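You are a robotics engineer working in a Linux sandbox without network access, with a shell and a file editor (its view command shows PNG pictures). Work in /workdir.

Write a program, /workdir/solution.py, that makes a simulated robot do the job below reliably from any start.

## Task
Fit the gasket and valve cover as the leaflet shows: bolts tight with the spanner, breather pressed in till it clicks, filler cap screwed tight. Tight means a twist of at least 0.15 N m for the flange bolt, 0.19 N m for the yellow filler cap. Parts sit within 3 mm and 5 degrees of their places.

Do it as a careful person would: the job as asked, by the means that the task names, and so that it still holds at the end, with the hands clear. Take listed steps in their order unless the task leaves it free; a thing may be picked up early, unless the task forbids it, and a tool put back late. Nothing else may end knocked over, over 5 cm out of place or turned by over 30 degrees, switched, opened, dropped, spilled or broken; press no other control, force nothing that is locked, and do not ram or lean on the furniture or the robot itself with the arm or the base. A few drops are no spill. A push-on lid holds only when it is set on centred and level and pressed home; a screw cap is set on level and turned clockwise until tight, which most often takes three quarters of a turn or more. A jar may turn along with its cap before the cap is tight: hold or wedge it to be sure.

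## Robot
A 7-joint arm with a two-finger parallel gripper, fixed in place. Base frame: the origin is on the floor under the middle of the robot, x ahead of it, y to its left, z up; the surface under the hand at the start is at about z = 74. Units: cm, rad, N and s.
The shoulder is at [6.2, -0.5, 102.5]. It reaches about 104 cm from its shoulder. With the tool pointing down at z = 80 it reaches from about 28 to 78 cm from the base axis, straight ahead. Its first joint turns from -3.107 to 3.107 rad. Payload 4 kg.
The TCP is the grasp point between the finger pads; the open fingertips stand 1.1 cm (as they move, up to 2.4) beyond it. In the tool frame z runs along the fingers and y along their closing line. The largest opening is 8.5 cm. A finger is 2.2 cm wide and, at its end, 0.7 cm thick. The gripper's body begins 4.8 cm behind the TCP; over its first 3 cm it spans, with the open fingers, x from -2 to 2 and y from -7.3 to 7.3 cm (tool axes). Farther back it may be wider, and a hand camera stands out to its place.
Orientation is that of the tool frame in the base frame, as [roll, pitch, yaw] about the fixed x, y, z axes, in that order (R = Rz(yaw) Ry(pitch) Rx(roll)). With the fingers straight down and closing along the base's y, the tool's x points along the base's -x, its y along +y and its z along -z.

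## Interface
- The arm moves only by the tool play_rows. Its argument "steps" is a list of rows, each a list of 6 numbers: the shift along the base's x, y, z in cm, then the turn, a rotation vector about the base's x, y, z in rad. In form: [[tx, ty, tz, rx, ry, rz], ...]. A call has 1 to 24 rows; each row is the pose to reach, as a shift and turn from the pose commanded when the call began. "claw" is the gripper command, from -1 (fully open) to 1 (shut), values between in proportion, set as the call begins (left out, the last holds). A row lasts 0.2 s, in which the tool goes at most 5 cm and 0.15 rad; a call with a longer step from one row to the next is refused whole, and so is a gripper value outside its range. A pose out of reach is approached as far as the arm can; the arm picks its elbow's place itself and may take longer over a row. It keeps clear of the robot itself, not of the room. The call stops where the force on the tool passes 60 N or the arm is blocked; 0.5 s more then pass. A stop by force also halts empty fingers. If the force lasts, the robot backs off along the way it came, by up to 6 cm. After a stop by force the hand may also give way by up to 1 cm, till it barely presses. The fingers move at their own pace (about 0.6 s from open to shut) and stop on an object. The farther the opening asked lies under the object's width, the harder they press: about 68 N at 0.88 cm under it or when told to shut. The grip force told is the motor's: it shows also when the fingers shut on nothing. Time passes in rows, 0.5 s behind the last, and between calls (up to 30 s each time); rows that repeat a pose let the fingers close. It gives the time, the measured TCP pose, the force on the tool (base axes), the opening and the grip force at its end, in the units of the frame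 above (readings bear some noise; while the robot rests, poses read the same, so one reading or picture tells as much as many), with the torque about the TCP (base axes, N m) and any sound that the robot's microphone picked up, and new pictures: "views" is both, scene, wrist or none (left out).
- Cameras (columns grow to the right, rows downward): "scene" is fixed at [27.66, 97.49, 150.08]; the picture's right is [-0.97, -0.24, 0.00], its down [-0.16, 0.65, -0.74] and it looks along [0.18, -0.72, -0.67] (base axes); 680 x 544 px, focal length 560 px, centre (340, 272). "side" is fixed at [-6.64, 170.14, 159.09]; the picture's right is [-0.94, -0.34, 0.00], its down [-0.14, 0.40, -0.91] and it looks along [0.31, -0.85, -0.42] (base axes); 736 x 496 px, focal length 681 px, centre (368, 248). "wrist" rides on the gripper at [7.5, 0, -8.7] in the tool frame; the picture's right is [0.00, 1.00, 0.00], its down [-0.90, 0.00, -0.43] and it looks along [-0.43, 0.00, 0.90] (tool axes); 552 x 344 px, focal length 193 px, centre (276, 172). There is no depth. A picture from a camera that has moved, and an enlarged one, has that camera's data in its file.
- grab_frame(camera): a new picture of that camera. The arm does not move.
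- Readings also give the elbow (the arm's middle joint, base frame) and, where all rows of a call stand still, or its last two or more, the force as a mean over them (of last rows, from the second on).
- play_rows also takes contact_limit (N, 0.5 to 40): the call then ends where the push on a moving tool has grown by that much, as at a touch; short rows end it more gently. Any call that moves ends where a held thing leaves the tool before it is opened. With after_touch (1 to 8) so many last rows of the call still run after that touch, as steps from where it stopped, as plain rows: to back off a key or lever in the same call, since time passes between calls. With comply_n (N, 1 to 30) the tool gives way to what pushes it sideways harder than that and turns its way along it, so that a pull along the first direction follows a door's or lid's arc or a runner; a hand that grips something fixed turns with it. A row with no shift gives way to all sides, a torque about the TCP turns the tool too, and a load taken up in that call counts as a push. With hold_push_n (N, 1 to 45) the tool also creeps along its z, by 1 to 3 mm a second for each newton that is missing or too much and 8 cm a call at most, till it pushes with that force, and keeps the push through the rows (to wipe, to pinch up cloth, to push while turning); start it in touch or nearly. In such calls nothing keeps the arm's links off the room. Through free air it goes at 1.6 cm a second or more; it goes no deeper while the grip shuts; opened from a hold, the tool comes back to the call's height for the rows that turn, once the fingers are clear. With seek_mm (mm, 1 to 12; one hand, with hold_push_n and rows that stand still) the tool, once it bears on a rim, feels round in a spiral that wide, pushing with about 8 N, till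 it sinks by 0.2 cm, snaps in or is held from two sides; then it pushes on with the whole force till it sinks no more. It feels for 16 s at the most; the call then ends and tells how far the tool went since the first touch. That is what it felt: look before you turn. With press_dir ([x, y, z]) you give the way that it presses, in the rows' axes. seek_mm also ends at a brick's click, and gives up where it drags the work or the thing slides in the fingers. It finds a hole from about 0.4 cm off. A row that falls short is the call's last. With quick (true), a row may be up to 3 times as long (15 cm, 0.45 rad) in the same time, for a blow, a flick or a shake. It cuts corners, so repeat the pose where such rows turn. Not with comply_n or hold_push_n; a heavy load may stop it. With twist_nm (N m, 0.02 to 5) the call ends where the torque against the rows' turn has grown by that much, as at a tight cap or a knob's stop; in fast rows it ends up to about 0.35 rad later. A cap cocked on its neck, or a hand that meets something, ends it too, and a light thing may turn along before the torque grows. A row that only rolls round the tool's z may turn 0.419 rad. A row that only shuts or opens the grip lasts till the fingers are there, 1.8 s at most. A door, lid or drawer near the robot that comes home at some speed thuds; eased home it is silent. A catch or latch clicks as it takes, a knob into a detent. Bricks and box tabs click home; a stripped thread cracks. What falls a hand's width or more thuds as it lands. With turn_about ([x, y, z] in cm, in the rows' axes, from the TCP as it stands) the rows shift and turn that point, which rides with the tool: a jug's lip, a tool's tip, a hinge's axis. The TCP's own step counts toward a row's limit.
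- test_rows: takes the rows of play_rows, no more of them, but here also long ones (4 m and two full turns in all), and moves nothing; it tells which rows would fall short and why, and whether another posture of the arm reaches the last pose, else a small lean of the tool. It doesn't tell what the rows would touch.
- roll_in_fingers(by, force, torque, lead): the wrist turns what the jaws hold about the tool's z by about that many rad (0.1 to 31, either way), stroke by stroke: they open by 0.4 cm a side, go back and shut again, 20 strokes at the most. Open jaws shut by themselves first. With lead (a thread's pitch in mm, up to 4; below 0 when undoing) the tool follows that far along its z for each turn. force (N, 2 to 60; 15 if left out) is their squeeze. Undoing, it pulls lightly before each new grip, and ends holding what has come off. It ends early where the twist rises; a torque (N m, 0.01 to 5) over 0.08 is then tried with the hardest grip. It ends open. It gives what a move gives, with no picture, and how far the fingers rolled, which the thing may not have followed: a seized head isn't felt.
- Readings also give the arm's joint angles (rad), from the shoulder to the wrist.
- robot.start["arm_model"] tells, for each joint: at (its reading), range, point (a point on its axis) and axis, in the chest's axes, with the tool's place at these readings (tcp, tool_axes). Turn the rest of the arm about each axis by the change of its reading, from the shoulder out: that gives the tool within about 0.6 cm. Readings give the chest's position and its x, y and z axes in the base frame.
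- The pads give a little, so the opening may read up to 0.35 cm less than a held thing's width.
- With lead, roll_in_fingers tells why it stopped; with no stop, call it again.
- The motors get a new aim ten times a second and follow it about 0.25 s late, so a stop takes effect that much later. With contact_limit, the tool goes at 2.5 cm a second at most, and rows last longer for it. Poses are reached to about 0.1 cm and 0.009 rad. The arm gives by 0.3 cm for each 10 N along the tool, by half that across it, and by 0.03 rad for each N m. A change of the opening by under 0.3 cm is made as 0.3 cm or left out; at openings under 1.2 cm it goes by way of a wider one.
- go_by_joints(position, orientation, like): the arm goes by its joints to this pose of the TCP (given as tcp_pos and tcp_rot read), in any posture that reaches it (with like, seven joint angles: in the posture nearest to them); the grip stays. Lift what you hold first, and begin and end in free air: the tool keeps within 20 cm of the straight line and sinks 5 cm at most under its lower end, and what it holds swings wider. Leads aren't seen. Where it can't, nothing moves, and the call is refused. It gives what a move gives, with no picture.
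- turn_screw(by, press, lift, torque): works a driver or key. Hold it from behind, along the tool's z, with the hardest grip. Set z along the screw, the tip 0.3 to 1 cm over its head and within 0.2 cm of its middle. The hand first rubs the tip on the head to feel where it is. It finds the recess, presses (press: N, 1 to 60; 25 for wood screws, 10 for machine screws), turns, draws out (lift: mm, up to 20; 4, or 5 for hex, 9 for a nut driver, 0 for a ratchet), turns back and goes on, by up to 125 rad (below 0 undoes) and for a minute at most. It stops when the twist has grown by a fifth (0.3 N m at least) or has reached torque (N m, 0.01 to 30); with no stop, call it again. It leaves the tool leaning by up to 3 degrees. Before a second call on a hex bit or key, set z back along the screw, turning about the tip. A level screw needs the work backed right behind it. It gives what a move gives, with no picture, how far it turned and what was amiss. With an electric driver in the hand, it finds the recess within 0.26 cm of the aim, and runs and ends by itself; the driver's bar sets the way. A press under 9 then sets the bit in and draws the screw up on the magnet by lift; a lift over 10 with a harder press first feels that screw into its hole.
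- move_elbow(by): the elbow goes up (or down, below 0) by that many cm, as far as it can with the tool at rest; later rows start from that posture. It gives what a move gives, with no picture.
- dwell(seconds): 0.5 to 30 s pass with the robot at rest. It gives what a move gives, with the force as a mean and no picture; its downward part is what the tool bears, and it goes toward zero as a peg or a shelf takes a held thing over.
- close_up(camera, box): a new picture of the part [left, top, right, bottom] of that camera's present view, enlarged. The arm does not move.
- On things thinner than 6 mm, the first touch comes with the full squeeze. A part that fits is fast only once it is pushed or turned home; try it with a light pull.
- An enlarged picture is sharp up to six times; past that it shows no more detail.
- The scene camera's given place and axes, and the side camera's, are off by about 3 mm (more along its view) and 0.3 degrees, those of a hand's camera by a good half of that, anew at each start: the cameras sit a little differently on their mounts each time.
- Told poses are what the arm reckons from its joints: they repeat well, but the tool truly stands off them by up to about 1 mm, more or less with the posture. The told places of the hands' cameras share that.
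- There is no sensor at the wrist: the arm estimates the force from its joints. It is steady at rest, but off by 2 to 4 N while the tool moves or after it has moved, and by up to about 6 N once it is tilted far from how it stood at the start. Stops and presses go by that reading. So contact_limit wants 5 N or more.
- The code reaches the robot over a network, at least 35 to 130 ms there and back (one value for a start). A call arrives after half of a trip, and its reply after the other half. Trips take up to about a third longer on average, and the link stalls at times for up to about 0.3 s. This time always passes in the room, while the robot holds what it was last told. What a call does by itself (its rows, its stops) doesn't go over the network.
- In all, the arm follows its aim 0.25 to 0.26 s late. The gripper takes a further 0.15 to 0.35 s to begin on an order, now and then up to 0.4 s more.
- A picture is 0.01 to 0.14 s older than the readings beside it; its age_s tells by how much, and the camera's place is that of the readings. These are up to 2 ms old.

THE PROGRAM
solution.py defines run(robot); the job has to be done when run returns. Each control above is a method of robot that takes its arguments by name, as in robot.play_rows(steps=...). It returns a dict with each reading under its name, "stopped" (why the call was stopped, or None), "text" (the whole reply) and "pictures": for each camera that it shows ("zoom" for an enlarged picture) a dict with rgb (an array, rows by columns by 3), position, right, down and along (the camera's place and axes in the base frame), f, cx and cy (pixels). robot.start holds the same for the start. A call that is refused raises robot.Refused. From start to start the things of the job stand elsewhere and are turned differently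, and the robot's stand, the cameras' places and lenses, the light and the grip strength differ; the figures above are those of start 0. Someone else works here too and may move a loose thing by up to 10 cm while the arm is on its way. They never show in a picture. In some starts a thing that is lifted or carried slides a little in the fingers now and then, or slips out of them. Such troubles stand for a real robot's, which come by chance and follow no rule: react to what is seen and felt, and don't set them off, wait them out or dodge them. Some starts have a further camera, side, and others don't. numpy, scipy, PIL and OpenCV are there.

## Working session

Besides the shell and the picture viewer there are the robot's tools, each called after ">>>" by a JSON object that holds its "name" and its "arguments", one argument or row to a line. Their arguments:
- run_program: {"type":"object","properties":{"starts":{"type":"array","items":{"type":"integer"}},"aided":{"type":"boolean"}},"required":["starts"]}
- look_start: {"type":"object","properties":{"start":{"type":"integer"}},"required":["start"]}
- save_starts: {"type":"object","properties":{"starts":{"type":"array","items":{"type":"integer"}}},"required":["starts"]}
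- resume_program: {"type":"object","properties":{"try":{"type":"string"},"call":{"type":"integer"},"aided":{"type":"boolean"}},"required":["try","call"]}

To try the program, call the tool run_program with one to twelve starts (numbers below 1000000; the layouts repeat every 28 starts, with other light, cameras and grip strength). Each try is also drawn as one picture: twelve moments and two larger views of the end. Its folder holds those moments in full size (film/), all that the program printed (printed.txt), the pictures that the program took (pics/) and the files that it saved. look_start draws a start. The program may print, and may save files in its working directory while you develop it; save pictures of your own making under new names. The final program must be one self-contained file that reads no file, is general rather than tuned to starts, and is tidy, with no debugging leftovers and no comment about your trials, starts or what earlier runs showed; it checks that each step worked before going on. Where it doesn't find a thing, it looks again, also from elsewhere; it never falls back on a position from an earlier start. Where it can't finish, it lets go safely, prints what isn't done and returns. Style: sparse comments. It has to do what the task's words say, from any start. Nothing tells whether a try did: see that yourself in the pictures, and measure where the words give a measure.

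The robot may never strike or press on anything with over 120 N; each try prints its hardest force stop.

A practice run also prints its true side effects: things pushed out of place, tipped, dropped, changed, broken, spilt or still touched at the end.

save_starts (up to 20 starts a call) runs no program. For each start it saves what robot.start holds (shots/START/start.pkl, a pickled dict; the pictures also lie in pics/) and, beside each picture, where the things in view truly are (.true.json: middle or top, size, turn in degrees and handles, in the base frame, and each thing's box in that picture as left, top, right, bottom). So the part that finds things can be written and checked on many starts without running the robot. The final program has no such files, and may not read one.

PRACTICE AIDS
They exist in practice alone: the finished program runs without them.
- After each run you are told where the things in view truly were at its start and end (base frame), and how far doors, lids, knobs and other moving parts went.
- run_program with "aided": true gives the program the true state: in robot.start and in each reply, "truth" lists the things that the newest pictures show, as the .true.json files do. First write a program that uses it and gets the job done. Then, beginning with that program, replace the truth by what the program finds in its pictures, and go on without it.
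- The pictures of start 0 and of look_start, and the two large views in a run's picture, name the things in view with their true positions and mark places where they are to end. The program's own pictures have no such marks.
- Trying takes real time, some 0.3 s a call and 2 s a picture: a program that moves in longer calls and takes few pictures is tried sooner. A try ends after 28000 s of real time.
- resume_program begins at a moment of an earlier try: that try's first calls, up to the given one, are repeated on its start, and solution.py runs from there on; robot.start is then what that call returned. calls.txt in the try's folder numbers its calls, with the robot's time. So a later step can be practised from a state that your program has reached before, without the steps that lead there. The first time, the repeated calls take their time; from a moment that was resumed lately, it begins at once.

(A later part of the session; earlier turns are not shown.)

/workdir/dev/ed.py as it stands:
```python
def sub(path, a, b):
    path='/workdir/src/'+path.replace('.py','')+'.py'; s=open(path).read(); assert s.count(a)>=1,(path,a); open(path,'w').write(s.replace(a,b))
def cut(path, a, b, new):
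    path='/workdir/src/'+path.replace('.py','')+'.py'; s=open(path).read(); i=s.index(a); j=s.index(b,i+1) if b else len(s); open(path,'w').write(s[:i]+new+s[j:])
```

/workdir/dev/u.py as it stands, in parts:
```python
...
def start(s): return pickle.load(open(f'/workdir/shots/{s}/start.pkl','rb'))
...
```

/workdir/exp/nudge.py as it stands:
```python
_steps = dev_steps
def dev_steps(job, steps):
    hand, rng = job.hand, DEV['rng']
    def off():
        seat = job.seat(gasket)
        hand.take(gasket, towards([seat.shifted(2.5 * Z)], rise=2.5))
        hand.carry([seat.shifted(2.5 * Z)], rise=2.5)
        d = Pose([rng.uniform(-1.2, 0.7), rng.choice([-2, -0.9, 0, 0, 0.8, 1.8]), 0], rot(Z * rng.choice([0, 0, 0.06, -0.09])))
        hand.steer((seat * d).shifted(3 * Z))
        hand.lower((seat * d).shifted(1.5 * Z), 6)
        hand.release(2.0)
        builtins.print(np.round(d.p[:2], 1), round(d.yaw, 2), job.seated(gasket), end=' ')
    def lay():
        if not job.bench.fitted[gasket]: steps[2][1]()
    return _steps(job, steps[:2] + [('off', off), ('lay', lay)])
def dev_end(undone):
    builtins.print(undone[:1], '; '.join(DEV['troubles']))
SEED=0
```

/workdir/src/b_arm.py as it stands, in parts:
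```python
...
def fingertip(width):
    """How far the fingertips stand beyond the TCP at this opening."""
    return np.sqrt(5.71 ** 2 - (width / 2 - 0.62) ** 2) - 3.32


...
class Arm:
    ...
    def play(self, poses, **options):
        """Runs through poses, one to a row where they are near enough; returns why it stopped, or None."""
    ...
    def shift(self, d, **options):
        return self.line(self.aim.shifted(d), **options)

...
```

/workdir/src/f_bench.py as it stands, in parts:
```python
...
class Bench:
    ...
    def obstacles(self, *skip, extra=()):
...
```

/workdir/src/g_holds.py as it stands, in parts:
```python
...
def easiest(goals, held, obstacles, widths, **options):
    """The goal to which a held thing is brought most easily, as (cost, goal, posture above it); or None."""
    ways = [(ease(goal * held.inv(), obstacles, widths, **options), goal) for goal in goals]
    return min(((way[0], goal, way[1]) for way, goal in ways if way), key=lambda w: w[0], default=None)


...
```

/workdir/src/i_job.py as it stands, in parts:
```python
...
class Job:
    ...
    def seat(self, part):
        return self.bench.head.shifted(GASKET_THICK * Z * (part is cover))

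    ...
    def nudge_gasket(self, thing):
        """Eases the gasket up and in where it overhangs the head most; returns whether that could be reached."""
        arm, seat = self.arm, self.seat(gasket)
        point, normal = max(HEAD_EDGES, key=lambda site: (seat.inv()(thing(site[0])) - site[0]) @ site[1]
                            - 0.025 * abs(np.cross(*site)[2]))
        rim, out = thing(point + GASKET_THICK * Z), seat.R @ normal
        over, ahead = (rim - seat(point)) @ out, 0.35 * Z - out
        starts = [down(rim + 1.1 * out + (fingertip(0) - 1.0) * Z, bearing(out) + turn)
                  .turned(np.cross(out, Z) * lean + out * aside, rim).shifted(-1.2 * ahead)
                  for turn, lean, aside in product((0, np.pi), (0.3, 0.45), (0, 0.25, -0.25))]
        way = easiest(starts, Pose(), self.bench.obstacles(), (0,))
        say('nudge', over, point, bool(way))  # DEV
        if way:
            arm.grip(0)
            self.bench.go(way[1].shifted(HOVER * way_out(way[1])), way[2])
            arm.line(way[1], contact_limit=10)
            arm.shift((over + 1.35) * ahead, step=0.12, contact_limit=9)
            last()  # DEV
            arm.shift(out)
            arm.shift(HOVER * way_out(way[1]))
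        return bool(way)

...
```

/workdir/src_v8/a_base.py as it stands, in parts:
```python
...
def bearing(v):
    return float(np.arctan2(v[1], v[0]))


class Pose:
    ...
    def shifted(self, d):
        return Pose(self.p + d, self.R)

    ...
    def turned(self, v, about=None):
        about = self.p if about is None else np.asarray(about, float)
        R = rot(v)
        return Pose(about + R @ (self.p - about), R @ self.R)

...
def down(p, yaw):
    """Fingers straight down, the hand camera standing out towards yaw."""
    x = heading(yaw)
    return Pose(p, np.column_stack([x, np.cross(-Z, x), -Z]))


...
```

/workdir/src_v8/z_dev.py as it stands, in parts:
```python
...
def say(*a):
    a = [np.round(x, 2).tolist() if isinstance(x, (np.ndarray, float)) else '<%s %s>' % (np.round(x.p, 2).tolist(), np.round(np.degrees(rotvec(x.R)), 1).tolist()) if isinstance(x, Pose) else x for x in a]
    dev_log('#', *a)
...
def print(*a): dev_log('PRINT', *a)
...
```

>>> {"name": "run_program", "arguments": {
  "starts": [91,95,27,87],
  "aided": true
}}

```text
start 91: the program ran to its end; ended at 3063 s after 1218 calls; force stops 0; side effects: none; picture: runs/040_start91/film.png
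truly, at the start (base frame, cm): cork gasket middle [66.0, -15.5, 75.5], turned -90.0 degrees; small valve cover middle [68.2, 36.8, 76.7], turned -179.0 degrees; flange bolt middle [44.0, 39.5, 74.5], turned 162.0 degrees; flange bolt middle [44.0, 4.0, 74.5], turned -161.0 degrees; flange bolt middle [52.7, 1.0, 74.5], turned 130.0 degrees; flange bolt middle [56.2, 18.4, 74.5], turned 49.0 degrees; breather valve middle [49.5, 52.2, 74.9], turned -73.0 degrees; yellow filler cap middle [65.4, 51.1, 75.7], turned 41.0 degrees; combination spanner middle [49.5, -12.0, 75.8], turned -90.0 degrees
truly, at the end (base frame, cm): cork gasket middle [66.3, 15.0, 82.4], turned -90.0 degrees; small valve cover middle [68.2, 36.8, 76.7], turned -179.0 degrees; flange bolt middle [44.0, 39.5, 74.5], turned 162.0 degrees; flange bolt middle [44.0, 4.0, 74.5], turned -161.0 degrees; flange bolt middle [52.7, 1.0, 74.5], turned 130.0 degrees; flange bolt middle [56.2, 18.4, 74.5], turned 49.0 degrees; breather valve middle [49.5, 52.2, 74.9], turned -73.0 degrees; yellow filler cap middle [65.4, 51.1, 75.7], turned 41.0 degrees; combination spanner middle [49.5, -12.0, 75.8], turned -90.0 degrees
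[-0.7  0.8] 0.0 False ['lay'] 3 the gasket cannot be reached; 3 the gasket cannot be reached; 3 the gasket cannot be reached; 3 the gasket cannot be reached; 3 the gasket cannot be reached; 3 the gasket cannot be reached; 3 the gasket cannot be reached; 3 the gasket cannot be reached

start 95: the program ran to its end; ended at 290 s after 118 calls; force stops 0; side effects: none; picture: runs/040_start95/film.png
truly, at the start (base frame, cm): cork gasket middle [56.0, -15.5, 75.5], turned -90.0 degrees; small valve cover middle [58.2, 48.8, 76.7], turned 75.0 degrees; flange bolt middle [47.0, 16.0, 74.9], turned -163.0 degrees; flange bolt middle [35.5, 36.7, 74.5], turned 160.0 degrees; flange bolt middle [43.5, 28.8, 74.5], turned 118.0 degrees; flange bolt middle [33.2, 29.6, 74.5], turned -86.0 degrees; breather valve middle [38.2, 25.7, 74.9], turned 114.0 degrees; yellow filler cap middle [38.6, 48.4, 75.7], turned -91.0 degrees
truly, at the end (base frame, cm): cork gasket middle [57.0, 14.9, 82.0], turned -90.0 degrees; small valve cover middle [58.2, 48.8, 76.7], turned 75.0 degrees; flange bolt middle [47.0, 16.0, 74.9], turned -163.0 degrees; flange bolt middle [35.5, 36.7, 74.5], turned 160.0 degrees; flange bolt middle [43.5, 28.8, 74.5], turned 118.0 degrees; flange bolt middle [33.2, 29.6, 74.5], turned -86.0 degrees; breather valve middle [38.2, 25.7, 74.9], turned 114.0 degrees; yellow filler cap middle [38.6, 48.4, 75.7], turned -91.0 degrees; combination spanner middle [39.5, -12.0, 75.8], turned -90.0 degrees
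[-0.8 -0.9] 0.0 False []

start 27: the program ran to its end; ended at 291 s after 122 calls; force stops 0; side effects: none; picture: runs/040_start27/film.png
truly, at the start (base frame, cm): cork gasket middle [56.0, -20.5, 75.5], turned -90.0 degrees; small valve cover middle [60.6, 41.5, 76.7], turned -94.0 degrees; flange bolt middle [42.4, -3.5, 74.5], turned -20.0 degrees; flange bolt middle [51.8, -5.7, 74.5], turned -85.0 degrees; flange bolt middle [45.0, 12.6, 74.5], turned -169.0 degrees; flange bolt middle [44.9, -5.3, 74.5], turned -118.0 degrees; breather valve middle [40.8, 24.4, 74.9], turned -90.0 degrees; yellow filler cap middle [46.7, 36.3, 75.7], turned -13.0 degrees; combination spanner middle [39.5, -17.0, 75.8], turned -90.0 degrees; leaflet middle [82.6, 5.5, 87.3], turned -86.0 degrees
truly, at the end (base frame, cm): cork gasket middle [57.0, 10.0, 82.0], turned -90.0 degrees; small valve cover middle [60.6, 41.5, 76.7], turned -94.0 degrees; flange bolt middle [42.4, -3.5, 74.5], turned -20.0 degrees; flange bolt middle [51.8, -5.7, 74.5], turned -85.0 degrees; flange bolt middle [45.0, 12.6, 74.5], turned -169.0 degrees; flange bolt middle [44.9, -5.3, 74.5], turned -118.0 degrees; breather valve middle [40.8, 24.4, 74.9], turned -90.0 degrees; yellow filler cap middle [46.7, 36.3, 75.7], turned -13.0 degrees; combination spanner middle [39.5, -17.0, 75.8], turned -90.0 degrees
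[ 0.4 -2. ] 0.0 False []

start 87: the program ran to its end; ended at 264 s after 113 calls; force stops 0; side effects: none; picture: runs/040_start87/film.png
truly, at the start (base frame, cm): cork gasket middle [66.0, -5.5, 75.5], turned -90.0 degrees; small valve cover middle [68.7, 53.0, 76.7], turned 71.0 degrees; flange bolt middle [51.3, 12.5, 74.5], turned -114.0 degrees; flange bolt middle [53.7, 58.8, 74.5], turned -152.0 degrees; flange bolt middle [55.9, 26.4, 74.5], turned -175.0 degrees; flange bolt middle [52.7, 37.8, 74.5], turned 167.0 degrees; breather valve middle [54.1, 47.1, 74.9], turned -180.0 degrees; yellow filler cap middle [43.8, 39.5, 75.7], turned -80.0 degrees
truly, at the end (base frame, cm): cork gasket middle [67.0, 25.0, 82.0], turned -90.0 degrees; small valve cover middle [68.7, 53.0, 76.7], turned 71.0 degrees; flange bolt middle [51.3, 12.5, 74.5], turned -114.0 degrees; flange bolt middle [53.7, 58.8, 74.5], turned -152.0 degrees; flange bolt middle [55.9, 26.4, 74.5], turned -175.0 degrees; flange bolt middle [52.7, 37.8, 74.5], turned 167.0 degrees; breather valve middle [54.1, 47.1, 74.9], turned -180.0 degrees; yellow filler cap middle [43.8, 39.5, 75.7], turned -80.0 degrees; combination spanner middle [49.5, -2.0, 75.8], turned -90.0 degrees
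[-0.6  0. ] -0.09 False []
```

```bash
cd /workdir; for r in 91 95; do grep -E '# nudge|^[0-9].*contact_limit.: 9.*nudge' runs/040_start$r/log.txt | cut -c1-175 | sed -n 1,8p; done; python3 dev/pv.py 40_91 78-80 L3 -raw >/dev/null; ls runs/040_start91/film | head -20
```

```text
# nudge 0.74 [0.0, 13.0, 0.0] True
83 203.0 play {'contact_limit': 9} [66.02, 28.47, 84.39] [2.883, -0.299, 1.611] F [-2.0, -0.4, 1.5] T [-0.19, -0.23, 0.02] o 0.0 55.0   nudge_gasket/nudged_home q [0.312, 0.81
# nudge 0.72 [-5.5, 0.0, 0.0] True
110 275.4 play {'contact_limit': 9} [60.37, 15.0, 84.02] [-3.14, 0.307, 0.002] F [-1.8, -1.0, 0.5] T [-0.09, -0.09, -0.04] o 0.0 65.5 stopped in row 19: the force on the tool 
# nudge 0.68 [-5.5, 0.0, 0.0] True
137 342.9 play {'contact_limit': 9} [60.35, 14.98, 83.93] [3.14, 0.313, 0.002] F [-1.6, -0.4, 0.4] T [0.05, -0.22, -0.13] o 0.0 65.4 stopped in row 17: the force on the tool c
# nudge 0.69 [-5.5, 0.0, 0.0] True
164 410.4 play {'contact_limit': 9} [60.36, 14.96, 83.97] [-3.138, 0.307, 0.005] F [-1.8, 0.0, -0.7] T [0.0, -0.02, -0.22] o 0.0 65.8 stopped in row 19: the force on the tool 
# nudge 0.82 [-5.5, 0.0, 0.0] True
78 194.8 play {'contact_limit': 9} [50.9, 14.14, 84.58] [3.138, 0.302, -0.002] F [-2.2, 0.0, -0.2] T [-0.03, -0.36, -0.2] o 0.0 61.8   nudge_gasket/nudged_home q [0.257, 0.796
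# nudge 0.78 [-0.0, -13.0, -0.0] True
105 263.7 play {'contact_limit': 9} [57.39, 1.47, 84.09] [2.885, -0.297, -1.534] F [-1.9, -1.0, -1.3] T [0.05, -0.46, 0.09] o 0.0 61.8   nudge_gasket/nudged_home q [0.166, 0.8
00_0s.png
01_62s.png
02_127s.png
03_227s.png
04_400s.png
05_692s.png
06_984s.png
07_1341s.png
08_1662s.png
09_2055s.png
10_2552s.png
11_3063s.png
```

```bash
cd /workdir; cat > dev/e1.py <<'E'
exec(open('dev/ed.py').read())
sub('i_job.py',"        over, ahead = (rim - seat(point)) @ out, 0.35 * Z - out\n","        over = (rim - seat(point)) @ out\n")
sub('i_job.py',"rim).shifted(-1.2 * ahead)","rim).shifted(1.2 * out)")
sub('i_job.py',"(fingertip(0) - 1.0) * Z, bearing(out) + turn)","(fingertip(0) - 1.5) * Z, bearing(out) + turn)")
sub('i_job.py',"product((0, np.pi), (0.3, 0.45), (0, 0.25, -0.25))]","product((0, np.pi), (0.15, 0.3), (0, 0.25, -0.25))]")
sub('i_job.py',"            arm.shift((over + 1.35) * ahead, step=0.12, contact_limit=9)\n","""            way_in = np.linspace(-1.2, over + 0.15, 23)
            arm.play([way[1].shifted(np.clip(2.5 * d, 0, 0.8) * Z - (d + 1.2) * out) for d in way_in], contact_limit=18)
""")
E
python3 dev/e1.py; cat >> exp/nudge.py <<'E'
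_attempt = Job.attempt
Job.attempt = lambda self, name, step, tries=2: _attempt(self, name, step, 1 if name == 'lay' else 4)
E
./build.sh exp/nudge.py; cat build.sh
```

```text
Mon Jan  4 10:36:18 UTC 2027
#!/bin/bash
# build.sh exp.py [run_dir_prefix mark]
cd /workdir
cat $(ls src/[a-y]_*.py) src/z_dev.py $1 > solution.py
if [ -n "$2" ]; then d=$(ls -d runs/$2* | head -1); echo "STATE = $(cat $d/state_$3.txt)" >> solution.py; echo $d $(grep "MARK $3 " $d/log.txt); fi
python3 -c "exec(open('/workdir/solution.py').read())" && date
```

>>> {"name": "run_program", "arguments": {
  "starts": [91,95,27,87,92],
  "aided": true
}}

```text
start 91: the program ran to its end; ended at 557 s after 217 calls; force stops 0; side effects: none; picture: runs/041_start91/film.png
truly, at the start (base frame, cm): cork gasket middle [66.0, -15.5, 75.5], turned -90.0 degrees; small valve cover middle [68.2, 36.8, 76.7], turned -179.0 degrees; flange bolt middle [44.0, 39.5, 74.5], turned 162.0 degrees; flange bolt middle [44.0, 4.0, 74.5], turned -161.0 degrees; flange bolt middle [52.7, 1.0, 74.5], turned 130.0 degrees; flange bolt middle [56.2, 18.4, 74.5], turned 49.0 degrees; breather valve middle [49.5, 52.2, 74.9], turned -73.0 degrees; yellow filler cap middle [65.4, 51.1, 75.7], turned 41.0 degrees; combination spanner middle [49.5, -12.0, 75.8], turned -90.0 degrees
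truly, at the end (base frame, cm): cork gasket middle [66.3, 15.0, 82.4], turned -90.0 degrees; small valve cover middle [68.2, 36.8, 76.7], turned -179.0 degrees; flange bolt middle [44.0, 39.5, 74.5], turned 162.0 degrees; flange bolt middle [44.0, 4.0, 74.5], turned -161.0 degrees; flange bolt middle [52.7, 1.0, 74.5], turned 130.0 degrees; flange bolt middle [56.2, 18.4, 74.5], turned 49.0 degrees; breather valve middle [49.5, 52.2, 74.9], turned -73.0 degrees; yellow filler cap middle [65.4, 51.1, 75.7], turned 41.0 degrees; combination spanner middle [49.5, -12.0, 75.8], turned -90.0 degrees
[-0.7  0.8] 0.0 False ['lay'] 3 the gasket cannot be reached

start 95: the program ran to its end; ended at 534 s after 208 calls; force stops 0; side effects: none; picture: runs/041_start95/film.png
truly, at the start (base frame, cm): cork gasket middle [56.0, -15.5, 75.5], turned -90.0 degrees; small valve cover middle [58.2, 48.8, 76.7], turned 75.0 degrees; flange bolt middle [47.0, 16.0, 74.9], turned -163.0 degrees; flange bolt middle [35.5, 36.7, 74.5], turned 160.0 degrees; flange bolt middle [43.5, 28.8, 74.5], turned 118.0 degrees; flange bolt middle [33.2, 29.6, 74.5], turned -86.0 degrees; breather valve middle [38.2, 25.7, 74.9], turned 114.0 degrees; yellow filler cap middle [38.6, 48.4, 75.7], turned -91.0 degrees
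truly, at the end (base frame, cm): cork gasket middle [56.3, 14.9, 82.4], turned -90.0 degrees; small valve cover middle [58.2, 48.8, 76.7], turned 75.0 degrees; flange bolt middle [47.0, 16.0, 74.9], turned -163.0 degrees; flange bolt middle [35.5, 36.7, 74.5], turned 160.0 degrees; flange bolt middle [43.5, 28.8, 74.5], turned 118.0 degrees; flange bolt middle [33.2, 29.6, 74.5], turned -86.0 degrees; breather valve middle [38.2, 25.7, 74.9], turned 114.0 degrees; yellow filler cap middle [38.6, 48.4, 75.7], turned -91.0 degrees; combination spanner middle [39.5, -12.0, 75.8], turned -90.0 degrees
[-0.8 -0.9] 0.0 False ['lay'] 3 the gasket cannot be reached

start 27: the program ran to its end; ended at 288 s after 119 calls; force stops 0; side effects: none; picture: runs/041_start27/film.png
truly, at the start (base frame, cm): cork gasket middle [56.0, -20.5, 75.5], turned -90.0 degrees; small valve cover middle [60.6, 41.5, 76.7], turned -94.0 degrees; flange bolt middle [42.4, -3.5, 74.5], turned -20.0 degrees; flange bolt middle [51.8, -5.7, 74.5], turned -85.0 degrees; flange bolt middle [45.0, 12.6, 74.5], turned -169.0 degrees; flange bolt middle [44.9, -5.3, 74.5], turned -118.0 degrees; breather valve middle [40.8, 24.4, 74.9], turned -90.0 degrees; yellow filler cap middle [46.7, 36.3, 75.7], turned -13.0 degrees; combination spanner middle [39.5, -17.0, 75.8], turned -90.0 degrees; leaflet middle [82.6, 5.5, 87.3], turned -86.0 degrees
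truly, at the end (base frame, cm): cork gasket middle [57.0, 10.0, 82.0], turned -90.0 degrees; small valve cover middle [60.6, 41.5, 76.7], turned -94.0 degrees; flange bolt middle [42.4, -3.5, 74.5], turned -20.0 degrees; flange bolt middle [51.8, -5.7, 74.5], turned -85.0 degrees; flange bolt middle [45.0, 12.6, 74.5], turned -169.0 degrees; flange bolt middle [44.9, -5.3, 74.5], turned -118.0 degrees; breather valve middle [40.8, 24.4, 74.9], turned -90.0 degrees; yellow filler cap middle [46.7, 36.3, 75.7], turned -13.0 degrees; combination spanner middle [39.5, -17.0, 75.8], turned -90.0 degrees
[ 0.4 -2. ] 0.0 False []

start 87: the program ran to its end; ended at 388 s after 167 calls; force stops 0; side effects: none; picture: runs/041_start87/film.png
truly, at the start (base frame, cm): cork gasket middle [66.0, -5.5, 75.5], turned -90.0 degrees; small valve cover middle [68.7, 53.0, 76.7], turned 71.0 degrees; flange bolt middle [51.3, 12.5, 74.5], turned -114.0 degrees; flange bolt middle [53.7, 58.8, 74.5], turned -152.0 degrees; flange bolt middle [55.9, 26.4, 74.5], turned -175.0 degrees; flange bolt middle [52.7, 37.8, 74.5], turned 167.0 degrees; breather valve middle [54.1, 47.1, 74.9], turned -180.0 degrees; yellow filler cap middle [43.8, 39.5, 75.7], turned -80.0 degrees
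truly, at the end (base frame, cm): cork gasket middle [67.0, 25.0, 82.0], turned -90.0 degrees; small valve cover middle [68.7, 53.0, 76.7], turned 71.0 degrees; flange bolt middle [51.3, 12.5, 74.5], turned -114.0 degrees; flange bolt middle [53.7, 58.8, 74.5], turned -152.0 degrees; flange bolt middle [55.9, 26.4, 74.5], turned -175.0 degrees; flange bolt middle [52.7, 37.8, 74.5], turned 167.0 degrees; breather valve middle [54.1, 47.1, 74.9], turned -180.0 degrees; yellow filler cap middle [43.8, 39.5, 75.7], turned -80.0 degrees; combination spanner middle [49.5, -2.0, 75.8], turned -90.0 degrees
[-0.6  0. ] -0.09 False []

start 92: the program ran to its end; ended at 370 s after 150 calls; force stops 0; side effects: none; picture: runs/041_start92/film.png
truly, at the start (base frame, cm): cork gasket middle [61.0, -20.5, 75.5], turned -90.0 degrees; small valve cover middle [66.9, 46.0, 76.7], turned -103.0 degrees; flange bolt middle [45.0, -3.9, 74.5], turned -117.0 degrees; flange bolt middle [58.7, -5.6, 74.5], turned 132.0 degrees; flange bolt middle [51.5, -1.0, 74.5], turned 143.0 degrees; flange bolt middle [48.7, 6.8, 74.5], turned 111.0 degrees; breather valve middle [47.3, 16.7, 74.9], turned 90.0 degrees; yellow filler cap middle [48.3, 23.9, 75.7], turned -4.0 degrees
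truly, at the end (base frame, cm): cork gasket middle [62.1, 10.0, 82.0], turned -90.0 degrees; small valve cover middle [66.9, 46.0, 76.7], turned -103.0 degrees; flange bolt middle [45.0, -3.9, 74.5], turned -117.0 degrees; flange bolt middle [58.7, -5.6, 74.5], turned 132.0 degrees; flange bolt middle [51.5, -1.0, 74.5], turned 143.0 degrees; flange bolt middle [48.7, 6.8, 74.5], turned 111.0 degrees; breather valve middle [47.3, 16.7, 74.9], turned 90.0 degrees; yellow filler cap middle [48.3, 23.9, 75.7], turned -4.0 degrees; combination spanner middle [44.5, -17.0, 75.8], turned -90.0 degrees
[-0.2  0.8] -0.09 False []
```

```bash
cd /workdir; for r in 91 87; do grep -E '# nudge|^[0-9].*contact_limit.: 1[08].*nudge' runs/041_start$r/log.txt | cut -c1-150 | sed -n 4,9p; done; ls runs/041_start91/film; python3 - <<'E'
import cv2,glob
f=sorted(glob.glob('/workdir/runs/041_start91/film/*'))[-1]
im=cv2.imread('/workdir/start0/pics/000_scene.png');print(im.shape)
w=cv2.imread('/workdir/runs/041_start91/film.png');print(w.shape)
E
python3 dev/pv.py 41_91 1-6 L3 -raw
```

```text
# nudge 0.71 [-5.5, 0.0, 0.0] True
109 271.3 play {'contact_limit': 10} [58.65, 14.94, 83.17] [-3.14, 0.153, -0.002] F [0.3, 0.2, 0.8] T [-0.18, 0.13, -0.07] o 0.0 54.9   nudge_gasket/n
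110 276.6 play {'contact_limit': 18} [60.17, 14.97, 83.98] [-3.141, 0.168, 0.0] F [-12.7, -2.7, 2.6] T [0.27, -0.04, 0.02] o 0.0 65.6   nudge_gasket/n
# nudge 0.68 [-5.5, 0.0, 0.0] True
136 340.7 play {'contact_limit': 10} [58.7, 14.94, 83.18] [-3.14, 0.15, 0.0] F [-0.8, -1.2, 1.3] T [0.22, -0.14, -0.01] o 0.0 54.9   nudge_gasket/nudg
137 345.9 play {'contact_limit': 18} [60.15, 14.96, 83.96] [-3.142, 0.164, 0.0] F [-10.9, -0.3, 2.2] T [-0.03, 0.12, 0.11] o 0.0 65.6   nudge_gasket/n
# nudge 0.25 [5.5, 0.0, 0.0] True
105 257.4 play {'contact_limit': 10} [74.98, 24.88, 83.26] [-3.137, -0.15, 0.001] F [-0.6, -0.4, -0.5] T [-0.03, -0.13, 0.21] o 0.0 46.9   nudge_gaske
106 262.7 play {'contact_limit': 18} [73.45, 24.85, 84.1] [-3.137, -0.15, 0.001] F [0.2, 0.6, -3.4] T [-0.17, -0.01, 0.05] o 0.0 46.9   nudge_gasket/n
# nudge 0.14 [5.5, 0.0, 0.0] True
129 306.0 play {'contact_limit': 10} [74.85, 24.84, 83.36] [-3.14, -0.152, 0.002] F [-0.3, -0.5, -0.7] T [0.08, -0.08, 0.26] o 0.0 46.3   nudge_gasket
130 311.2 play {'contact_limit': 18} [73.43, 24.86, 84.13] [-3.14, -0.152, 0.002] F [-0.4, 0.1, -2.9] T [-0.03, -0.19, 0.19] o 0.0 46.5   nudge_gasket
00_0s.png
01_17s.png
02_51s.png
03_83s.png
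04_104s.png
05_135s.png
06_170s.png
07_226s.png
08_284s.png
09_354s.png
10_473s.png
11_557s.png
(544, 680, 3)
(1000, 1280, 3)
```

View /workdir/dev/v.png

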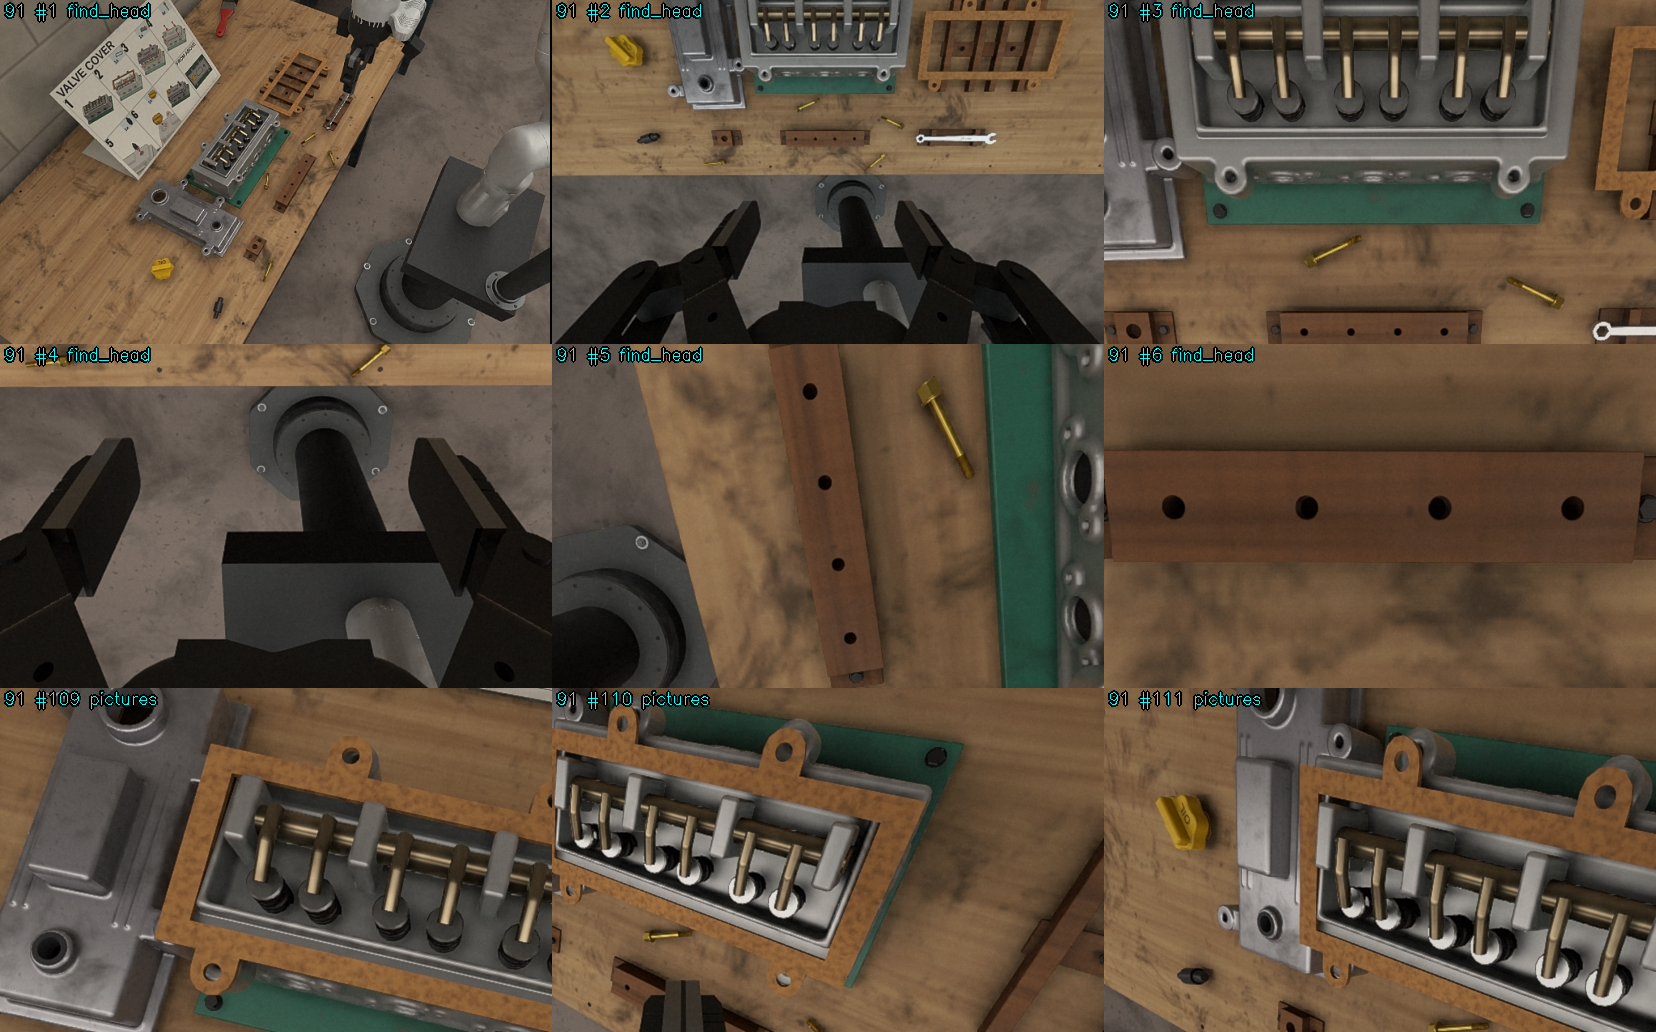

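```bash
cd /workdir; cat > dev/e1.py <<'E'
exec(open('dev/ed.py').read())
cut('i_job.py',"        starts = [down(rim","        say('nudge'",'''        starts = [down(rim + 1.1 * out + (fingertip(0) - 1.1) * Z, bearing(out) + turn).turned(out * aside, rim)
                  for turn, aside in product((0, np.pi), (0, 0.25, -0.25))]
        way = None
        for lean in (0.5, 0.25, 0, -0.3):
            way = way or easiest([start.turned(np.cross(Z, out) * lean, rim).shifted(1.5 * out) for start in starts],
                                 Pose(), self.bench.obstacles(), (0,))
''')
sub('i_job.py',"way_in = np.linspace(-1.2, over + 0.15, 23)","way_in = np.linspace(-1.5, over + 0.2, 23)")
sub('i_job.py',"np.clip(2.5 * d, 0, 0.8) * Z - (d + 1.2) * out) for d in way_in], contact_limit=18)","np.clip(3 * d, 0, 0.9) * Z - (d + 1.5) * out) for d in way_in], contact_limit=12)")
E
python3 dev/e1.py; ./build.sh exp/nudge.py
```

```text
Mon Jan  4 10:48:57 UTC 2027
```

>>> {"name": "run_program", "arguments": {
  "starts": [91,95,27,87],
  "aided": true
}}

```text
start 91: the program ran to its end; ended at 339 s after 144 calls; force stops 0; side effects: none; picture: runs/042_start91/film.png
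truly, at the start (base frame, cm): cork gasket middle [66.0, -15.5, 75.5], turned -90.0 degrees; small valve cover middle [68.2, 36.8, 76.7], turned -179.0 degrees; flange bolt middle [44.0, 39.5, 74.5], turned 162.0 degrees; flange bolt middle [44.0, 4.0, 74.5], turned -161.0 degrees; flange bolt middle [52.7, 1.0, 74.5], turned 130.0 degrees; flange bolt middle [56.2, 18.4, 74.5], turned 49.0 degrees; breather valve middle [49.5, 52.2, 74.9], turned -73.0 degrees; yellow filler cap middle [65.4, 51.1, 75.7], turned 41.0 degrees; combination spanner middle [49.5, -12.0, 75.8], turned -90.0 degrees
truly, at the end (base frame, cm): cork gasket middle [67.0, 14.9, 82.0], turned -90.0 degrees; small valve cover middle [68.2, 36.8, 76.7], turned -179.0 degrees; flange bolt middle [44.0, 39.5, 74.5], turned 162.0 degrees; flange bolt middle [44.0, 4.0, 74.5], turned -161.0 degrees; flange bolt middle [52.7, 1.0, 74.5], turned 130.0 degrees; flange bolt middle [56.2, 18.4, 74.5], turned 49.0 degrees; breather valve middle [49.5, 52.2, 74.9], turned -73.0 degrees; yellow filler cap middle [65.4, 51.1, 75.7], turned 41.0 degrees; combination spanner middle [49.5, -12.0, 75.8], turned -90.0 degrees
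[-0.7  0.8] 0.0 False [] 2 the gasket slipped out of the fingers

start 95: the program ran to its end; ended at 300 s after 120 calls; force stops 0; side effects: none; picture: runs/042_start95/film.png
truly, at the start (base frame, cm): cork gasket middle [56.0, -15.5, 75.5], turned -90.0 degrees; small valve cover middle [58.2, 48.8, 76.7], turned 75.0 degrees; flange bolt middle [47.0, 16.0, 74.9], turned -163.0 degrees; flange bolt middle [35.5, 36.7, 74.5], turned 160.0 degrees; flange bolt middle [43.5, 28.8, 74.5], turned 118.0 degrees; flange bolt middle [33.2, 29.6, 74.5], turned -86.0 degrees; breather valve middle [38.2, 25.7, 74.9], turned 114.0 degrees; yellow filler cap middle [38.6, 48.4, 75.7], turned -91.0 degrees
truly, at the end (base frame, cm): cork gasket middle [57.1, 15.0, 82.0], turned -90.0 degrees; small valve cover middle [58.2, 48.8, 76.7], turned 75.0 degrees; flange bolt middle [47.0, 16.0, 74.9], turned -163.0 degrees; flange bolt middle [35.5, 36.7, 74.5], turned 160.0 degrees; flange bolt middle [43.5, 28.8, 74.5], turned 118.0 degrees; flange bolt middle [33.2, 29.6, 74.5], turned -86.0 degrees; breather valve middle [38.2, 25.7, 74.9], turned 114.0 degrees; yellow filler cap middle [38.6, 48.4, 75.7], turned -91.0 degrees; combination spanner middle [39.5, -12.0, 75.8], turned -90.0 degrees
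[-0.8 -0.9] 0.0 False []

start 27: the program ran to its end; ended at 305 s after 128 calls; force stops 0; side effects: none; picture: runs/042_start27/film.png
truly, at the start (base frame, cm): cork gasket middle [56.0, -20.5, 75.5], turned -90.0 degrees; small valve cover middle [60.6, 41.5, 76.7], turned -94.0 degrees; flange bolt middle [42.4, -3.5, 74.5], turned -20.0 degrees; flange bolt middle [51.8, -5.7, 74.5], turned -85.0 degrees; flange bolt middle [45.0, 12.6, 74.5], turned -169.0 degrees; flange bolt middle [44.9, -5.3, 74.5], turned -118.0 degrees; breather valve middle [40.8, 24.4, 74.9], turned -90.0 degrees; yellow filler cap middle [46.7, 36.3, 75.7], turned -13.0 degrees; combination spanner middle [39.5, -17.0, 75.8], turned -90.0 degrees; leaflet middle [82.6, 5.5, 87.3], turned -86.0 degrees
truly, at the end (base frame, cm): cork gasket middle [56.9, 9.9, 82.0], turned -90.0 degrees; small valve cover middle [60.6, 41.5, 76.7], turned -94.0 degrees; flange bolt middle [42.4, -3.5, 74.5], turned -20.0 degrees; flange bolt middle [51.8, -5.7, 74.5], turned -85.0 degrees; flange bolt middle [45.0, 12.6, 74.5], turned -169.0 degrees; flange bolt middle [44.9, -5.3, 74.5], turned -118.0 degrees; breather valve middle [40.8, 24.4, 74.9], turned -90.0 degrees; yellow filler cap middle [46.7, 36.3, 75.7], turned -13.0 degrees; combination spanner middle [39.5, -17.0, 75.8], turned -90.0 degrees
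[ 0.4 -2. ] 0.0 False []

start 87: the program ran to its end; ended at 293 s after 118 calls; force stops 0; side effects: none; picture: runs/042_start87/film.png
truly, at the start (base frame, cm): cork gasket middle [66.0, -5.5, 75.5], turned -90.0 degrees; small valve cover middle [68.7, 53.0, 76.7], turned 71.0 degrees; flange bolt middle [51.3, 12.5, 74.5], turned -114.0 degrees; flange bolt middle [53.7, 58.8, 74.5], turned -152.0 degrees; flange bolt middle [55.9, 26.4, 74.5], turned -175.0 degrees; flange bolt middle [52.7, 37.8, 74.5], turned 167.0 degrees; breather valve middle [54.1, 47.1, 74.9], turned -180.0 degrees; yellow filler cap middle [43.8, 39.5, 75.7], turned -80.0 degrees
truly, at the end (base frame, cm): cork gasket middle [67.0, 25.0, 82.0], turned -90.0 degrees; small valve cover middle [68.7, 53.0, 76.7], turned 71.0 degrees; flange bolt middle [51.3, 12.5, 74.5], turned -114.0 degrees; flange bolt middle [53.7, 58.8, 74.5], turned -152.0 degrees; flange bolt middle [55.9, 26.4, 74.5], turned -175.0 degrees; flange bolt middle [52.7, 37.8, 74.5], turned 167.0 degrees; breather valve middle [54.1, 47.1, 74.9], turned -180.0 degrees; yellow filler cap middle [43.8, 39.5, 75.7], turned -80.0 degrees; combination spanner middle [49.5, -2.0, 75.8], turned -90.0 degrees
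[-0.6  0. ] -0.09 False []
```

```bash
cd /workdir; ./build.sh exp/none.py; cat exp/none.py; sed -n '/^def dev_end/,$p' src/z_dev.py
```

```text
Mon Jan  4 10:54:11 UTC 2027

def dev_end(steps):
    builtins.print('FAILED at ' + steps[0] if steps else 'DONE', '; '.join(DEV['troubles']))
    dev_log('# END', 'FAILED at ' + steps[0] if steps else 'DONE')
```

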